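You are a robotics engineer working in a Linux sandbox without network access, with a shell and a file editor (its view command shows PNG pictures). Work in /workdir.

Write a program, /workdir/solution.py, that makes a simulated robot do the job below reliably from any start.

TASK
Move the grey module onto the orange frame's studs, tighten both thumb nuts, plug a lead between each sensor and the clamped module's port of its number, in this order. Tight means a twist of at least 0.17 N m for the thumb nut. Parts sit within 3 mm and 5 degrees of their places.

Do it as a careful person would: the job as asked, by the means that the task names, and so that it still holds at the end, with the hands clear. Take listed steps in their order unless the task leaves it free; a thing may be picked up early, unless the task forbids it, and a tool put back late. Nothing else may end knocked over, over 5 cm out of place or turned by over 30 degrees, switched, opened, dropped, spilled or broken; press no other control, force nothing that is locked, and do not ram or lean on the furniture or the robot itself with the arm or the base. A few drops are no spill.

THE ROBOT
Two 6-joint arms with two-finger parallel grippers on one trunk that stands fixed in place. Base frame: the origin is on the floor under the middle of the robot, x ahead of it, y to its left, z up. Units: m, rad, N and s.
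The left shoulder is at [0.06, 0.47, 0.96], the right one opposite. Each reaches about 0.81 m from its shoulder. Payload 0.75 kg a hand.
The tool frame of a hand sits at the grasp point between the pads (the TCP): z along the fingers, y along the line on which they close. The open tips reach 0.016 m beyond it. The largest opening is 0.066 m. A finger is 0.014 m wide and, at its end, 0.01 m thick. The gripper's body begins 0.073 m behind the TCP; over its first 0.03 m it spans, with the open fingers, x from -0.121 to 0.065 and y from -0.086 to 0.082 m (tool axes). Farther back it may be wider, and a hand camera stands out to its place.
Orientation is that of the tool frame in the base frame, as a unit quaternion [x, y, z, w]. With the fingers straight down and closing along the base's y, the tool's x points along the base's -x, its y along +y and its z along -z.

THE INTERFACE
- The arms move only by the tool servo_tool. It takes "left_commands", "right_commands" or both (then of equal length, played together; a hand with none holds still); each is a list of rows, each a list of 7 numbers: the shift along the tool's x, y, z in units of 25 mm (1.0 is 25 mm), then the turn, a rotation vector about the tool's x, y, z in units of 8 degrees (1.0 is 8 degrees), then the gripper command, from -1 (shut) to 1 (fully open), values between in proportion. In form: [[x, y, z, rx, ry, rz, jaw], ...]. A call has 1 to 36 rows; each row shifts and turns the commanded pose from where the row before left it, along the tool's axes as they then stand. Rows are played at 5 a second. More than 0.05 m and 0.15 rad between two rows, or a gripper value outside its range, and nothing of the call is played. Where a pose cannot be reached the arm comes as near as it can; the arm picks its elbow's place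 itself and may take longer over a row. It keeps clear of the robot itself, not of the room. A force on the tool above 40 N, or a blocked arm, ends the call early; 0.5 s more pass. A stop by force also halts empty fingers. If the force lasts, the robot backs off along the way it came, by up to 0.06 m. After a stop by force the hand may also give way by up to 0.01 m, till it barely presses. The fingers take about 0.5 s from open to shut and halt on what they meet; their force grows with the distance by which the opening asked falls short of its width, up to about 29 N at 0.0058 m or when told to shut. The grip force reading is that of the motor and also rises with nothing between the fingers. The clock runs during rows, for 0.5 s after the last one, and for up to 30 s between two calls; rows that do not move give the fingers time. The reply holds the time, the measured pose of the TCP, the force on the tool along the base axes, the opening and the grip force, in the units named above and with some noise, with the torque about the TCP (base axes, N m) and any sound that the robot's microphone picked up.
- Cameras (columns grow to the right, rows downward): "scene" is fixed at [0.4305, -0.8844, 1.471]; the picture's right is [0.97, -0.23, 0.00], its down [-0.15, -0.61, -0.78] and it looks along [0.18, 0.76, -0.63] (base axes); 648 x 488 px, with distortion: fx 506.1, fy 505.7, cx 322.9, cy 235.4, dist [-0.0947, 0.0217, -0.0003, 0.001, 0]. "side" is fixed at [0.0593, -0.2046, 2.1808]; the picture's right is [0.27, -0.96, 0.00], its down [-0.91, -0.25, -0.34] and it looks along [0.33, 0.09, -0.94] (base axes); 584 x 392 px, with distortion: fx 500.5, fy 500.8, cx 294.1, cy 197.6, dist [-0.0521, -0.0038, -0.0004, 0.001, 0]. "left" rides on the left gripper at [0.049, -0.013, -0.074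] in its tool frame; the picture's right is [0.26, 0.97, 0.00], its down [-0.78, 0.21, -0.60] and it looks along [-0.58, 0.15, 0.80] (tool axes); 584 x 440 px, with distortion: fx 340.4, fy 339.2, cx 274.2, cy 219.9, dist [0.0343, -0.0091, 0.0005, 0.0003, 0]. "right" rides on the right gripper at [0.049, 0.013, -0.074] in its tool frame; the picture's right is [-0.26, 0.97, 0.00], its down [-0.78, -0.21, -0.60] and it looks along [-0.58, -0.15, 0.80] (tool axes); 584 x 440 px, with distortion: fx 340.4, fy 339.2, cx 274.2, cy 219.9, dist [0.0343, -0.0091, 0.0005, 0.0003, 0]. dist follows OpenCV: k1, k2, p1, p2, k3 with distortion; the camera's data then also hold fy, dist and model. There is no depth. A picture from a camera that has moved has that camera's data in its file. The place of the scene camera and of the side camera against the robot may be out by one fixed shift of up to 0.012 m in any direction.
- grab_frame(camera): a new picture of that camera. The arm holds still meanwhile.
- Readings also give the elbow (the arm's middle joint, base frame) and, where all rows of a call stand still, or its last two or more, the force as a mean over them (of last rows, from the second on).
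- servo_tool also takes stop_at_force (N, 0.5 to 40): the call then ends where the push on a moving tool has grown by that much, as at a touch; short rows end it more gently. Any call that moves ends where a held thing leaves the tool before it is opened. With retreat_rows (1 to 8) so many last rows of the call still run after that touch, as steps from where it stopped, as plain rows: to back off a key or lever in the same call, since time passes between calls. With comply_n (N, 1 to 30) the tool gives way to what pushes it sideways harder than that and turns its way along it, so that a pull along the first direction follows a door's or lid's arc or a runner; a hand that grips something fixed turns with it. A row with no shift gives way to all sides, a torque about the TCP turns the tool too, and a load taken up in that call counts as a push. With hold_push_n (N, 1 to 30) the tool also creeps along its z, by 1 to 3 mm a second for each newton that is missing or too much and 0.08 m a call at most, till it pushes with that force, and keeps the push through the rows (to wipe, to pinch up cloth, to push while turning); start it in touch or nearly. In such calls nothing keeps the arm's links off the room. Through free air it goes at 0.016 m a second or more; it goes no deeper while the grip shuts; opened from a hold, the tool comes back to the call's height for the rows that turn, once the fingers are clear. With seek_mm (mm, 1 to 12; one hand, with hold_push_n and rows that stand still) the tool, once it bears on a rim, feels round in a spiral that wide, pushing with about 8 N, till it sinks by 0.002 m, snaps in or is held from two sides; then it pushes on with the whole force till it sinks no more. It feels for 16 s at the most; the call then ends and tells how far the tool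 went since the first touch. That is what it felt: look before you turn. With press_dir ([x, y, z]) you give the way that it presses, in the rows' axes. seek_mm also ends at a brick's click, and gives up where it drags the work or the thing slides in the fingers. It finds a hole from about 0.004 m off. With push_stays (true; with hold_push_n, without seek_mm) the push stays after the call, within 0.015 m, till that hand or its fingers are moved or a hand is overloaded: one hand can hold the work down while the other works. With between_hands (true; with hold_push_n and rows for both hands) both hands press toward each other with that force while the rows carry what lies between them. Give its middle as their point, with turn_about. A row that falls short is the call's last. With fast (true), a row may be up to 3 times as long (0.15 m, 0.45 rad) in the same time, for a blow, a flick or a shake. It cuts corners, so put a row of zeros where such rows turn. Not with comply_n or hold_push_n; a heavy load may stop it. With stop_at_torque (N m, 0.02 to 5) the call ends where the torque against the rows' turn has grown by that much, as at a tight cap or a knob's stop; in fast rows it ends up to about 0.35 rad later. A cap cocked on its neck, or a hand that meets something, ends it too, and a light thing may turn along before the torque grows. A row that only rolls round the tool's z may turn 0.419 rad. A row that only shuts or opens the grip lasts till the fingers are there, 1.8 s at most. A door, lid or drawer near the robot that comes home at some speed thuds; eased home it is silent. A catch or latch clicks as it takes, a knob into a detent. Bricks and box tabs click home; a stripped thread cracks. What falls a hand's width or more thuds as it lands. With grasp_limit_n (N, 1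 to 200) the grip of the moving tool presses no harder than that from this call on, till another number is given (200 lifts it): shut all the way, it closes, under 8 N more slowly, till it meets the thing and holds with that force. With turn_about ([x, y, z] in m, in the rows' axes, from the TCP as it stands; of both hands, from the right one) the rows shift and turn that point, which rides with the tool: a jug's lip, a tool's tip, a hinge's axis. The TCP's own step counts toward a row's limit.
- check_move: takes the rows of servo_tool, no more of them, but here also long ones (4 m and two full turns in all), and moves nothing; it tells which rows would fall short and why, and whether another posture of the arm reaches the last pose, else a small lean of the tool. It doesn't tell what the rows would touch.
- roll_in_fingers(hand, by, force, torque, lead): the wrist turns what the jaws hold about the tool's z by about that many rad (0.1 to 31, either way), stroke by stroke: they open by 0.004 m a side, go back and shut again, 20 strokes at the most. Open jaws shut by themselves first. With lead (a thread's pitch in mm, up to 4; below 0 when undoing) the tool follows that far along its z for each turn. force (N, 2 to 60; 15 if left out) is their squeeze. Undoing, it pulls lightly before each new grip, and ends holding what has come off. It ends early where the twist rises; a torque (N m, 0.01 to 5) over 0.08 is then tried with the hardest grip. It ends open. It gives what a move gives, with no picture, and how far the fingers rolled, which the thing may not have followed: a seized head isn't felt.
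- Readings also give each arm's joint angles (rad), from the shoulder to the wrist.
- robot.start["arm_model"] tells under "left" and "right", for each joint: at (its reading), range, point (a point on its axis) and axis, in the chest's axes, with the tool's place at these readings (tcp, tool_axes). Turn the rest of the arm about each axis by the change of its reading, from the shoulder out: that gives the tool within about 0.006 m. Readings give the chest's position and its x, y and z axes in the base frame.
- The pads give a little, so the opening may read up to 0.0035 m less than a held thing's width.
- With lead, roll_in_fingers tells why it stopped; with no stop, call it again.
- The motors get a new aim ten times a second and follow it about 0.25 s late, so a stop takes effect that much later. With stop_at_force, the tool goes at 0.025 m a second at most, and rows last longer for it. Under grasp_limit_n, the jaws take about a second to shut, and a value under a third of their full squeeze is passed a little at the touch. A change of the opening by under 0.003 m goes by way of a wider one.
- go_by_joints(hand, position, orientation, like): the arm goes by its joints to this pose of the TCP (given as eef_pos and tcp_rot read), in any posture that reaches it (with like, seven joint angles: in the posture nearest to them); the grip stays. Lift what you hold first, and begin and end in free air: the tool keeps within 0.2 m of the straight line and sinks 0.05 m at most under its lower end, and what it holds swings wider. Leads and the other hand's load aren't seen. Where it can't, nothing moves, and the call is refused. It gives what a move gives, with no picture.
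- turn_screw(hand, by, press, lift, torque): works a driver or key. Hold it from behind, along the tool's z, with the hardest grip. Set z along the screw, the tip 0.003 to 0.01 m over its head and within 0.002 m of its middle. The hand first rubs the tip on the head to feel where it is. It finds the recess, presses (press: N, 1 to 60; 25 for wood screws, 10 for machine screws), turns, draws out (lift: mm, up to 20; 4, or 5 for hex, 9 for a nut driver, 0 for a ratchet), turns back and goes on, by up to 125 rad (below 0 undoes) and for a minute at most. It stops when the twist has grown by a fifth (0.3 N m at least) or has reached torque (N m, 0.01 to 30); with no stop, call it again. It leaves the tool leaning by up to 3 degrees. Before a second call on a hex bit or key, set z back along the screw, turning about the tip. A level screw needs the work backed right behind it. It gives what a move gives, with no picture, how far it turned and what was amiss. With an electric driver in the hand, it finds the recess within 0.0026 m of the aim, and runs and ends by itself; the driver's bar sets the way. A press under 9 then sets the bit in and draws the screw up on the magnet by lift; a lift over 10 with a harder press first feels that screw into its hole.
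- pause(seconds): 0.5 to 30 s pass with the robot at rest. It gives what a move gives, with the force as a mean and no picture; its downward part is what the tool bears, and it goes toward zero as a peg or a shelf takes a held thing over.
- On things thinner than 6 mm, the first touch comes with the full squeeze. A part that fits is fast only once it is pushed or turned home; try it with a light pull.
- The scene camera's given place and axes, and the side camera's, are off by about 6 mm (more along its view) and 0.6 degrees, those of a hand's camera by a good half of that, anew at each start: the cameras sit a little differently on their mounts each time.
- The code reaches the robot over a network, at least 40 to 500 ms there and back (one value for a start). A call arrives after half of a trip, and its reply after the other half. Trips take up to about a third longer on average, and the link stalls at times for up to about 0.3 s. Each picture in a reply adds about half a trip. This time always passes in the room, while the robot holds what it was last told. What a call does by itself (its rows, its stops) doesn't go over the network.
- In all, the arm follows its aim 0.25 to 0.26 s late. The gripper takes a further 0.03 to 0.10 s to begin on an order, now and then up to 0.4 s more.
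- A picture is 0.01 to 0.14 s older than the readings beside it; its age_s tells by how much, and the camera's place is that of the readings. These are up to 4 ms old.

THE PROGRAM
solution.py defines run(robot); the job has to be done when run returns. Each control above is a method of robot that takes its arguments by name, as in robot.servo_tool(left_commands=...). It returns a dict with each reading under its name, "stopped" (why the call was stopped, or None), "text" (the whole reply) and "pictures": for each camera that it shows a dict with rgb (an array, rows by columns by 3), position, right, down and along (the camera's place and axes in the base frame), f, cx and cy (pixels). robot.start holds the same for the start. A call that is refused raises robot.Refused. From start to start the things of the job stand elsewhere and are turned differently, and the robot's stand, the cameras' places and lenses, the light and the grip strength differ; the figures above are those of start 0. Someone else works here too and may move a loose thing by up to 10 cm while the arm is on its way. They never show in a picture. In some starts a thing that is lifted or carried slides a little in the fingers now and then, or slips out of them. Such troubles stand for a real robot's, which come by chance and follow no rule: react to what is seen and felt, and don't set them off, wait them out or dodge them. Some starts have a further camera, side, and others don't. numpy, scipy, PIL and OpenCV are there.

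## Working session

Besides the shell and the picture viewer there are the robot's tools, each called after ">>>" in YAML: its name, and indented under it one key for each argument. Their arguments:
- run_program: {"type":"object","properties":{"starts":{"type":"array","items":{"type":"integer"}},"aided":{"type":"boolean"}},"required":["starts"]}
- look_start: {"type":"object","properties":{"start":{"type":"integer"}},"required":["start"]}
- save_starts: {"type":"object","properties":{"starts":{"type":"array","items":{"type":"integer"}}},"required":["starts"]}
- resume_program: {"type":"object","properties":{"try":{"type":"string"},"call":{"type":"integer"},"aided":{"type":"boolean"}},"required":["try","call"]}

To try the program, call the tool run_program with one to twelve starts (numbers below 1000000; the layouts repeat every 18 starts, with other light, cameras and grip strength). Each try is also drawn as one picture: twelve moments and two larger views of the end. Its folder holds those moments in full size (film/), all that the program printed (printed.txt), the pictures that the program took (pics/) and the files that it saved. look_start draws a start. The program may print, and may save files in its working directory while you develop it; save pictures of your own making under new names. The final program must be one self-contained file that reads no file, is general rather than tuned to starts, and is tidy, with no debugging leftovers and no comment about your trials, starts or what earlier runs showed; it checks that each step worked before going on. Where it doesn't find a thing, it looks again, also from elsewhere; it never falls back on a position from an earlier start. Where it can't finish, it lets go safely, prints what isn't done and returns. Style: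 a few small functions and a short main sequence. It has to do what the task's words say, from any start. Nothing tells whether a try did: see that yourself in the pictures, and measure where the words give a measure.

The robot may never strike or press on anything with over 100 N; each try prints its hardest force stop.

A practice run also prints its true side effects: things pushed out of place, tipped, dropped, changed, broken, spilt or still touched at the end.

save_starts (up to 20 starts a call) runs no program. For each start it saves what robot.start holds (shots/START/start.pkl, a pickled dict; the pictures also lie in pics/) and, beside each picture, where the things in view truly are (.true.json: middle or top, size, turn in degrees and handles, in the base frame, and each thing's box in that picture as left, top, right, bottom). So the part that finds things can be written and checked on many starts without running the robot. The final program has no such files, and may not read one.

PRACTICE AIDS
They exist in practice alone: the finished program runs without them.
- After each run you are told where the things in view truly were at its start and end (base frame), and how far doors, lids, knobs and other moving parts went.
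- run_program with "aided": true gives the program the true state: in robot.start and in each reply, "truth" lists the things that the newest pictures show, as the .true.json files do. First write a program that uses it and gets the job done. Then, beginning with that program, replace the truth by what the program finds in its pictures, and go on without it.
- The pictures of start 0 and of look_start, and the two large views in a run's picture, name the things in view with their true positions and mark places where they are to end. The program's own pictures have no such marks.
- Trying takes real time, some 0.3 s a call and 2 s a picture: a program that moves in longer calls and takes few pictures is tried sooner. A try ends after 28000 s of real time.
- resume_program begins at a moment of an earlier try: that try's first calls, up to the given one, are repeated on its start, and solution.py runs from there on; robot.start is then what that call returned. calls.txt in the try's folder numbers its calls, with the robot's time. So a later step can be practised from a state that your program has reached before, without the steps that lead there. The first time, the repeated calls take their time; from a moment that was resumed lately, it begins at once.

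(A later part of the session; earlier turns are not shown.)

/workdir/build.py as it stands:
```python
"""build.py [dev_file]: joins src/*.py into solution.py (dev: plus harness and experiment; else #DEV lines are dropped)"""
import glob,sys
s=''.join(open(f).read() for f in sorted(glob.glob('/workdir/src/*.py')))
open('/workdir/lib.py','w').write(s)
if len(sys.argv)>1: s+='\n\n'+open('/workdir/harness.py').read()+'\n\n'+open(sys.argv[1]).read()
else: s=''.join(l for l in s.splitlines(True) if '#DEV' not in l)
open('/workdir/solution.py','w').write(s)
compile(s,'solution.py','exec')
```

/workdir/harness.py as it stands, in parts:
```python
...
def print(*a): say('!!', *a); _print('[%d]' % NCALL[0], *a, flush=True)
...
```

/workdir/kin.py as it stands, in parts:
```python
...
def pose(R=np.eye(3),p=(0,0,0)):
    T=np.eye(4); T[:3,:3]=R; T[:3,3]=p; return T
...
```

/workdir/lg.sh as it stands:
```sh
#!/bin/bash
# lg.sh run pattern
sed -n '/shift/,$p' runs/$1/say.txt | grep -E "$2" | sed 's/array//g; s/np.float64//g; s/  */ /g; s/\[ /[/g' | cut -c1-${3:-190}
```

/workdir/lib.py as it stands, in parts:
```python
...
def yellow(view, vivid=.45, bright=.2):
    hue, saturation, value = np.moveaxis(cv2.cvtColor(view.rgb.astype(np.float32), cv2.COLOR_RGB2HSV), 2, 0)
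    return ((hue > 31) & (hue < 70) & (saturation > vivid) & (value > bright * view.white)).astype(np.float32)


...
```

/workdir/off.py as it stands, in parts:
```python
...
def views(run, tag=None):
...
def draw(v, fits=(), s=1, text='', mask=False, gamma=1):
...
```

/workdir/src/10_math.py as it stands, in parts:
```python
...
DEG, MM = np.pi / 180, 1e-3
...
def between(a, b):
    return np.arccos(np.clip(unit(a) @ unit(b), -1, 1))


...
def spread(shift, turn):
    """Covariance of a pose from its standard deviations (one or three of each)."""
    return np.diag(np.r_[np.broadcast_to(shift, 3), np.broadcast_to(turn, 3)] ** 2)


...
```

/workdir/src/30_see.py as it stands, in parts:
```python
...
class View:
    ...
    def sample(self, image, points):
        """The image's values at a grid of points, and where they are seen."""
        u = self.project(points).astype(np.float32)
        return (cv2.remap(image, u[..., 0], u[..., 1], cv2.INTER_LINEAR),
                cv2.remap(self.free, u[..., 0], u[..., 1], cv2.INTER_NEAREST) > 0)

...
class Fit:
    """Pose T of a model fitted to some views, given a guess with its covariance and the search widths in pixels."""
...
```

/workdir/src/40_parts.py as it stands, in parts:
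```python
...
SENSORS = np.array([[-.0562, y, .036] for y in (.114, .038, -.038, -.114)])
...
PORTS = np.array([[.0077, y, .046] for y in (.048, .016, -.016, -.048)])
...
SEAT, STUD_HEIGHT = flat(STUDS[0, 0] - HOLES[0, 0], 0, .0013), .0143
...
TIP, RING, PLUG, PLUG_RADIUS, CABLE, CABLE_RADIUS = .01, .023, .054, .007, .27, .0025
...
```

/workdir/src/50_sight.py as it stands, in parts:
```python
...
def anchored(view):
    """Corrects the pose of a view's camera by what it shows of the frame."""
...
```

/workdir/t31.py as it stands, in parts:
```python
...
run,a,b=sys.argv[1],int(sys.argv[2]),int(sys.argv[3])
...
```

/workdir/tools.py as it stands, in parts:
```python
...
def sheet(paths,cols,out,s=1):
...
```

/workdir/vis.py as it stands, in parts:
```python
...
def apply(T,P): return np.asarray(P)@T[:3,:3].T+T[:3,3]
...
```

View /workdir/v/a.png

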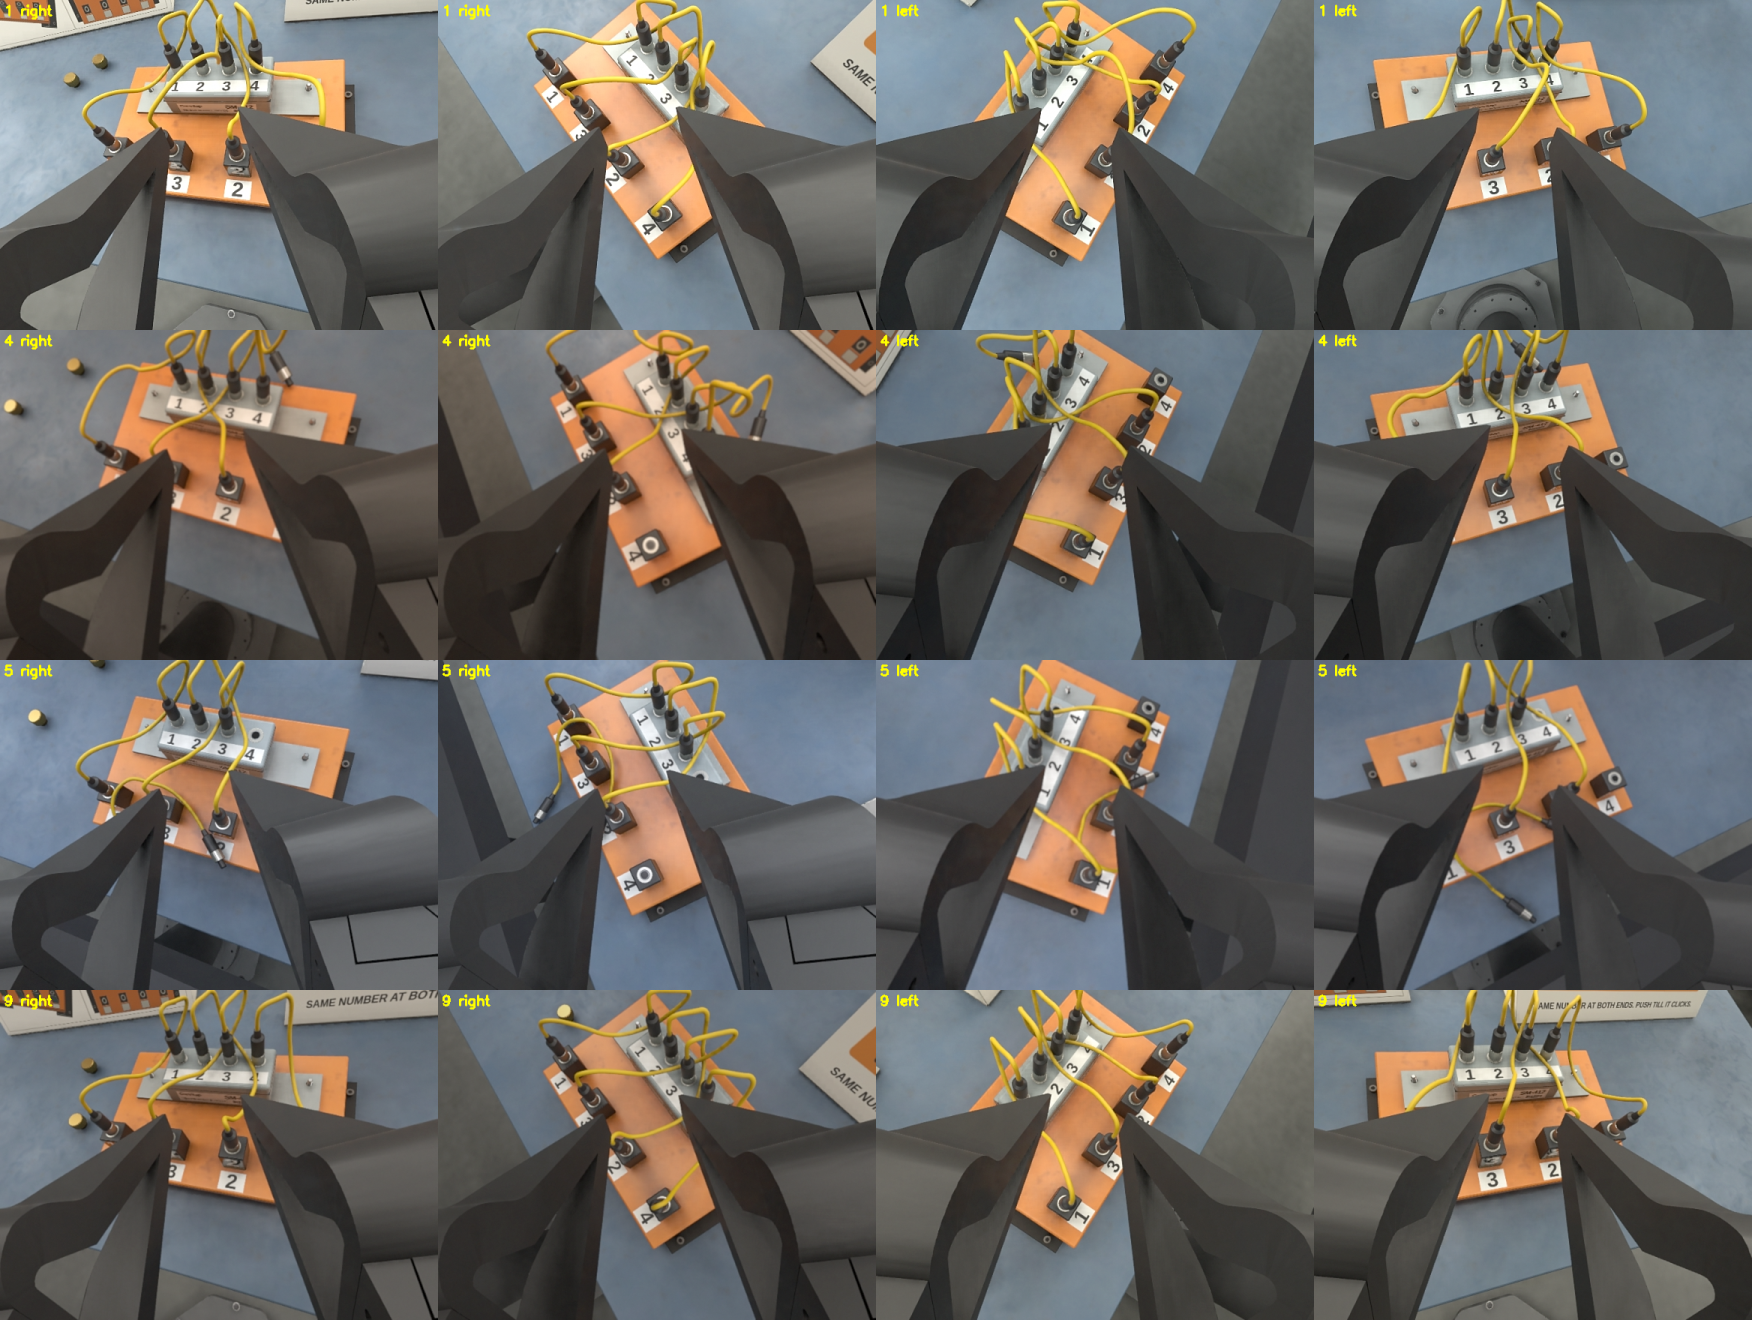

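```bash
cd /workdir && cat > t37.py <<'EOF'
from off import *
import off, types
off.say=lambda *a:None
def seen(v,socket):
    home=pose(p=socket-TIP*Z)
    f=Fit([v],plug_edges,home,spread([.001,.001,.002],.015),(5,4,3,3))
    return f
for s in (1,3,9,11,16,4,5,7):
    V=views('032_start%d'%s,'final')
    if not V: continue
    fr=V[0].e['frame']; S=np.vstack([apply(fr,SENSORS),apply(fr@SEAT,PORTS)])
    print('start',s)
    for v in V:
        v.arm=types.SimpleNamespace(room=types.SimpleNamespace(frame=fr)); anchored(v)
        row=[]
        for p in S:
            f=seen(v,p); y,ok=v.sample(yellow(v),(p+np.arange(.046,.052,.001)[:,None]*Z)[None])
            row.append('%.2f/%2d %+2d %s%2d'%(f.share,f.support,(f.T[2,3]-p[2]+TIP)*1000,'y' if y.mean()>.6 else '-' if ok.all() else ' ',between(v.T[:3,3]-p,Z)/DEG))
        print('  ',' | '.join(row))
EOF
python3 t37.py
```

```text
start 1
   0.84/51 +1 -41 | 0.81/17 +0  32 | 0.73/51 +0 y24 | 0.00/ 0 +0  23 | 0.83/56 +0 y46 | 0.82/60 +0 y44 | 0.75/56 +0 y42 | 0.80/58 +0 y41
   0.81/58 +0 -41 | 0.86/59 +0 y31 | 0.66/37 +0 y18 | 0.75/29 +0 y 6 | 0.74/53 +0 y35 | 0.71/45 +0 y31 | 0.72/44 +0 y27 | 0.77/47 +0 y22
   0.55/26 +0 - 8 | 0.72/18 +0  19 | 0.52/37 +0 -31 | 0.83/62 +0 y41 | 0.69/20 +0 y21 | 0.66/40 +0 y26 | 0.75/53 +0 y30 | 0.74/54 +0 y35
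   0.00/ 0 +0  12 | 0.67/33 +0 y12 | 0.00/ 0 +0  23 | 0.86/63 +0 y34 | 0.78/52 +0 y29 | 0.82/59 +0 y31 | 0.62/40 +0 y33 | 0.68/44 +0 y35
start 3
   0.85/28 +0 -41 | 0.71/12 +0  32 | 0.60/40 +1 y25 | 0.00/ 0 +0  25 | 0.69/46 +0 y46 | 0.81/59 +0 y44 | 0.80/60 +1 y43 | 0.85/62 +1 y42
   0.84/49 +0 -43 | 0.00/ 0 +0  33 | 0.57/34 +1 y24 | 0.00/ 0 +0  22 | 0.63/42 +0 y46 | 0.80/60 +0 y44 | 0.80/59 +0 y42 | 0.84/62 +0 y41
   0.69/36 +0 y11 | 0.59/17 +0  21 | 0.73/53 +0 -32 | 0.78/60 +0 y42 | 0.79/26 +0 y20 | 0.60/42 +0 y25 | 0.70/50 +0 y30 | 0.76/55 +0 y35
   0.00/ 0 +0   9 | 0.73/36 +0 y12 | 0.08/ 0 +0 y24 | 0.85/61 +0 -35 | 0.78/54 +0 y28 | 0.79/57 +0 y30 | 0.61/38 +0 -32 | 0.73/49 +0 y35
start 9
   0.75/55 +0 -42 | 0.12/ 0 +0  33 | 0.71/50 +0 y24 | 0.00/ 0 +0  22 | 0.79/54 +1 y46 | 0.80/59 +1 y44 | 0.78/59 +0 y42 | 0.81/62 +0 y41
   0.86/62 +0 y41 | 0.80/55 +0 -31 | 0.80/44 +0 y19 | 0.85/35 +0 y 6 | 0.70/51 +1 y35 | 0.71/51 +0 y31 | 0.77/47 +0 y26 | 0.79/38 +0 y22
   0.79/30 +0 y 7 | 0.79/48 +0 y19 | 0.64/43 +0 y31 | 0.61/43 +0 -41 | 0.84/38 +0 y22 | 0.72/44 +0 y26 | 0.74/53 +0 y31 | 0.74/53 +0 y35
   0.00/ 0 +0  22 | 0.67/40 +0 y24 | 0.84/16 +0 y33 | 0.62/44 +0 -42 | 0.71/54 +1 y41 | 0.83/62 +1 y42 | 0.78/57 +0 y44 | 0.76/52 +0 y46
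start 11
   0.88/63 +0 -36 | 0.00/ 0 +0  26 | 0.82/43 +0 y13 | 0.00/ 0 +0   8 | 0.74/49 +0 y36 | 0.72/47 +0 y33 | 0.79/50 +0 y31 | 0.82/57 +0 y29
   0.84/64 +0 -41 | 0.78/57 +0 y32 | 0.87/35 +0  20 | 0.71/41 +0 y10 | 0.80/59 +0 y34 | 0.80/57 +0 y30 | 0.77/54 +0 y25 | 0.57/10 +0 y20
   0.81/39 +0 - 8 | 0.77/33 +0  20 | 0.79/57 +0 y32 | 0.82/60 +1 y42 | 0.74/34 +0 y21 | 0.78/47 +0 y26 | 0.79/56 +0 y31 | 0.79/56 +0 y35
   0.00/ 0 +0  12 | 0.70/34 +0 y12 | 0.77/10 +0 y24 | 0.85/62 +1 y35 | 0.78/52 +0 y30 | 0.82/59 +0 y31 | 0.69/44 +0 y33 | 0.74/47 +0 y36
start 16
   0.86/63 +0 y36 | 0.71/ 5 +0  25 | 0.85/50 +0 y13 | 0.00/ 0 +0  10 | 0.76/51 +0 y36 | 0.75/49 +0 y33 | 0.81/58 +0 y31 | 0.82/58 +0 y29
   0.83/64 +0 y41 | 0.78/57 +0 y31 | 0.73/34 +0 y20 | 0.81/46 +0 y10 | 0.79/58 +0 y34 | 0.69/49 +0 y30 | 0.73/51 +0 y25 | 0.65/20 +0 y20
   0.63/24 +0 y 6 | 0.84/39 +0 y18 | 0.66/44 +0 y30 | 0.85/61 +1 y40 | 0.74/28 +0 y22 | 0.67/41 +0 y26 | 0.68/49 +0 y31 | 0.69/50 +0 y35
   0.00/ 0 +0  23 | 0.62/43 +0 y24 | 0.33/ 1 +0 y33 | 0.81/60 +1 y42 | 0.75/56 +0 y41 | 0.83/63 +0 y42 | 0.82/61 +0 y44 | 0.76/52 +0 y46
start 4
   0.78/57 +0 -35 | 0.00/ 0 +0  25 | 0.77/45 +0 y13 | 0.00/ 0 +0  11 | 0.68/45 +0 y36 | 0.76/47 +0 y33 | 0.78/56 +0 y31 | 0.83/58 +0 y29
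   0.80/58 +0 -41 | 0.79/55 +0 -31 | 0.68/25 +0  19 | 0.61/29 +0 - 8 | 0.76/55 +0 y35 | 0.79/57 +0 y30 | 0.73/37 +0 y25 | 0.50/ 5 +0 y21
   0.72/33 +0 -10 | 0.84/33 +0  21 | 0.84/61 +0 y33 | 0.31/23 +0 -43 | 0.63/11 +0 y22 | 0.77/54 +0 y27 | 0.78/56 +0 y32 | 0.74/54 +0 y36
   0.00/ 0 +0  10 | 0.75/44 +0 y13 | 0.67/ 2 +0  25 | 0.26/19 +0 -36 | 0.77/54 +0 y30 | 0.85/61 +0 y32 | 0.67/42 +1 y34 | 0.80/53 +0 y37
start 5
   0.78/57 +0 -36 | 0.20/ 1 +0  25 | 0.71/35 +0 -12 | 0.00/ 0 +0   9 | 0.81/54 +0 y36 | 0.77/50 +0 y33 | 0.78/56 +0 y30 | 0.29/20 +0 -28
   0.88/67 +0 -41 | 0.82/59 +0 -31 | 0.83/36 +0  20 | 0.79/45 +0 -10 | 0.79/58 +0 y34 | 0.82/58 +0 y30 | 0.77/54 +0 y25 | 0.30/13 +0 -20
   0.62/38 +0 -12 | 0.59/10 +0  21 | 0.71/51 +0 -32 | 0.23/17 +0 -41 | 0.75/ 6 +0 y19 | 0.68/46 +0 y24 | 0.74/52 +0 y29 | 0.33/24 +0 -34
   0.00/ 0 +0   8 | 0.69/36 +0 -13 | 0.37/ 8 +0 -26 | 0.26/19 +0 -37 | 0.76/53 +0 y28 | 0.78/50 +0 y30 | 0.75/48 +0 y33 | 0.23/15 +0 -36
start 7
   0.84/62 +0 -36 | 0.00/ 0 +0  25 | 0.71/42 +0 y14 | 0.00/ 0 +0  11 | 0.78/52 +0 y37 | 0.79/50 +1 y34 | 0.18/13 +0 -32 | 0.19/13 +0 -30
   0.78/57 +0 y41 | 0.39/28 +0 -32 | 0.64/16 +0  20 | 0.69/34 +0 -10 | 0.74/54 +0 y35 | 0.78/56 +1 y30 | 0.18/10 +0 -25 | 0.00/ 0 +0  20
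   0.75/38 +0 y10 | 0.67/26 +0  21 | 0.77/56 +0 -32 | 0.29/22 +0 -42 | 0.65/17 +0 y20 | 0.71/50 +0 -25 | 0.36/25 +0 -30 | 0.40/29 -1 -35
   0.00/ 0 +0  10 | 0.58/35 +0 -13 | 0.81/13 +0  25 | 0.26/19 +0 -35 | 0.80/56 +0 y29 | 0.80/57 +0 -31 | 0.48/30 +0 -33 | 0.37/25 +0 -36
```

```bash
cd /workdir && ./lg.sh 032_start7 'plugs|!!|servo_tool|plug seen|-- pick' 230 | head -40; cat t31.py
```

```text
[76 247s] -- pick
[80 264s] plugs [[385.0, -229.0, 745.0], [320.0, -205.0, 745.0]] [(1.92), (1.6)]
[85 273s] plug seen [-0.6 -1.6 0.3 -1. -0.1 0.1] 62 0.82 tilt 0
[138 401s] !! fit_lead: the right camera does not make out the plug in its hand
[179 477s] servo_tool {} | heard: snap
[221 559s] servo_tool {} | heard: snap
[226 568s] !! LEAD 1 True
[226 568s] -- pick
[229 576s] plugs [[425.0, -230.0, 745.0], [384.0, -230.0, 745.0]] [(2.12), (1.92)]
[233 583s] plug seen [-1.1 -0.1 0.3 -1. 0. -0.1] 63 0.82 tilt 0
[300 726s] servo_tool {} | heard: snap
[347 826s] servo_tool {} | heard: snap
[352 833s] !! LEAD 2 True
[352 833s] -- pick
[356 844s] plugs [] []
[358 848s] plugs [] []
[360 858s] plugs [[588.0, -135.0, 745.0], [675.0, -179.0, 745.0], [628.0, -137.0, 745.0]] [(4.02)]
[364 866s] plug seen [-2. -0.1 0.9 0.4 0. 0.9] 48 0.73 tilt 36
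[370 884s] servo_tool {} | stopped in row 17 (right hand): the force on the tool passed its limit at 40 N (the readings are from after the stop); the commanded pose is now the measured one
[370 884s] !! fit_lead: the right arm was held up on its way with a lead
[374 889s] servo_tool {} | stopped in row 9 (right hand): the force on the tool passed its limit at 40 N (the readings are from after the stop); the commanded pose is now the measured one
[374 889s] !! fit_lead: the right arm was held up on its way with a lead
[378 894s] servo_tool {} | stopped in row 8 (right hand): the force on the tool passed its limit at 40 N (the readings are from after the stop); the commanded pose is now the measured one
[378 894s] !! fit_lead: the right arm was held up on its way with a lead
[394 937s] !! LEAD 3 False
[394 937s] -- pick
[397 944s] plugs [] []
[399 948s] plugs [] []
[401 958s] plugs [[547.0, -171.0, 745.0], [675.0, -179.0, 745.0]] [(3.04)]
[405 965s] plug seen [-1.1 -0.8 0. 0.1 0. 0.2] 63 0.84 tilt 9
[411 972s] !! fit_lead: the right hand missed the plug
[417 984s] -- pick
[420 993s] plugs [[674.0, -179.0, 745.0], [711.0, -164.0, 745.0]] []
[422 1004s] plugs [] []
[424 1013s] plugs [] []
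[427 1024s] plugs [[675.0, -180.0, 746.0], [547.0, -171.0, 745.0]] [(4.04)]
[433 1039s] plug seen [-2.4 0.4 0.4 0. 0. 3.2] 62 0.85 tilt 9
[439 1045s] !! fit_lead: the right hand missed the plug
[445 1058s] -- pick
[448 1066s] plugs [[674.0, -179.0, 745.0], [712.0, -164.0, 745.0]] []
from off import *
import sys
run,a,b=sys.argv[1],int(sys.argv[2]),int(sys.argv[3])
M=pickle.load(open('runs/%s/moves.pkl'%run,'rb'))
for m in M:
    if a<=m['n']<=b:
        sh=np.array([.06,.47*SIDE[m['hand']],.96])
        e,w,p,R=chain(sh,m['after']+m['offsets'])
        print(m['n'],m['hand'][0],'short' if m.get('short') else '',(chain(sh,m['before']+m['offsets'])[2]*1000).round(),(p*1000).round(),'aim',(chain(sh,m['aims'][-1]+m['offsets'])[2]*1000).round(),'q',m['after'],'F',m['force'],m['width'],len(m['aims']))
```

```bash
cd /workdir && python3 t31.py 032_start7 403 412; python3 t31.py 032_start7 431 440; grep -n "UNSETT" runs/032_start7/say.txt | head; python3 - <<'EOF'
from off import *
V=[v for v in views('032_start7') if v.e['n'] in (360,364,401,405,427,433)]
print(V[0].e['frame'][:3,3])
sheet([draw(v,text=v.e['n'],gamma=.8) for v in V],3,'v/a.png',1)
EOF
```

```text
403 r  [ 553. -214.  862.] [ 545. -169.  800.] aim [ 554. -168.  813.] q [ 0.51  0.89  1.04  0.16  1.1  -1.03] F [-12.6  -6.4   1. ] 0.0298 15
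404 r  [ 545. -169.  800.] [ 547. -169.  788.] aim [ 555. -167.  798.] q [ 0.51  0.92  1.02  0.17  1.1  -1.03] F [-12.6  -6.7   2.8] 0.0298 1
406 r  [ 547. -169.  788.] [ 547. -170.  764.] aim [ 549. -171.  765.] q [ 0.5   0.95  1.04  0.18  1.04 -1.04] F [ 3.4  0.9 10.7] 0.0306 2
407 r  [ 547. -170.  764.] [ 547. -169.  764.] aim [ 553. -167.  767.] q [ 0.5   0.96  1.03  0.18  1.05 -1.04] F [-12.3  -7.6  13.6] 0.0309 1
408 r  [ 547. -169.  764.] [ 547. -169.  763.] aim [ 553. -166.  768.] q [ 0.5   0.96  1.02  0.18  1.06 -1.04] F [-17.3 -10.8  15.4] 0.0311 1
409 r  [ 547. -169.  763.] [ 548. -170.  763.] aim [ 553. -166.  767.] q [ 0.5   0.96  1.02  0.18  1.06 -1.04] F [-15.7  -9.6  19.8] 0.0314 1
410 r  [ 548. -170.  763.] [ 548. -170.  763.] aim [ 553. -167.  767.] q [ 0.5   0.97  1.01  0.18  1.07 -1.04] F [-19.1 -11.9  23. ] 0.0316 1
411 r  [ 548. -170.  763.] [ 547. -169.  764.] aim [ 552. -165.  777.] q [ 0.51  0.95  1.04  0.18  1.04 -1.04] F [-0.5 -1.7 18.4] 0.0314 1
431 r  [ 546. -170.  783.] [ 549. -171.  783.] aim [ 553. -165.  807.] q [ 0.51  0.92  1.03  0.16  1.08 -0.98] F [14.3  7.6 -4.5] 0.0301 1
432 r  [ 549. -171.  783.] [ 549. -172.  786.] aim [ 554. -168.  808.] q [ 0.51  0.92  1.04  0.16  1.08 -0.98] F [ 5.2  3.4 -4.1] 0.0301 1
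434 r  [ 549. -172.  786.] [ 548. -167.  765.] aim [ 548. -167.  765.] q [ 0.51  0.95  1.04  0.17  1.03 -0.98] F [3.4 0.4 9.6] 0.0304 2
435 r  [ 548. -167.  765.] [ 548. -167.  765.] aim [ 555. -168.  768.] q [ 0.51  0.95  1.04  0.17  1.03 -0.98] F [-16.6  -9.2  11.4] 0.0306 1
436 r  [ 548. -167.  765.] [ 549. -168.  764.] aim [ 552. -169.  765.] q [ 0.51  0.96  1.03  0.17  1.04 -0.98] F [-9.2 -4.3 14.4] 0.0307 1
437 r  [ 549. -168.  764.] [ 549. -168.  764.] aim [ 553. -170.  765.] q [ 0.51  0.96  1.03  0.18  1.04 -0.98] F [-15.8  -8.3  20.6] 0.031 1
438 r  [ 549. -168.  764.] [ 549. -168.  764.] aim [ 553. -170.  765.] q [ 0.51  0.96  1.03  0.18  1.04 -0.98] F [-7.8 -4.9 22.1] 0.031 1
439 r  [ 549. -168.  764.] [ 549. -168.  763.] aim [ 553. -169.  765.] q [ 0.5   0.96  1.03  0.18  1.04 -0.98] F [-9.9 -6.  24.2] 0.0309 1
140:[338 818s] UNSETTLED right [-1.84  0.33 -2.86] 0.0012 4
171:[411 972s] UNSETTLED right [-1.39 -0.73 -7.14] 0.0015 5
180:[439 1045s] UNSETTLED right [-1.62 -1.77 -7.03] 0.0015 5
[ 0.45 -0.    0.78]
```

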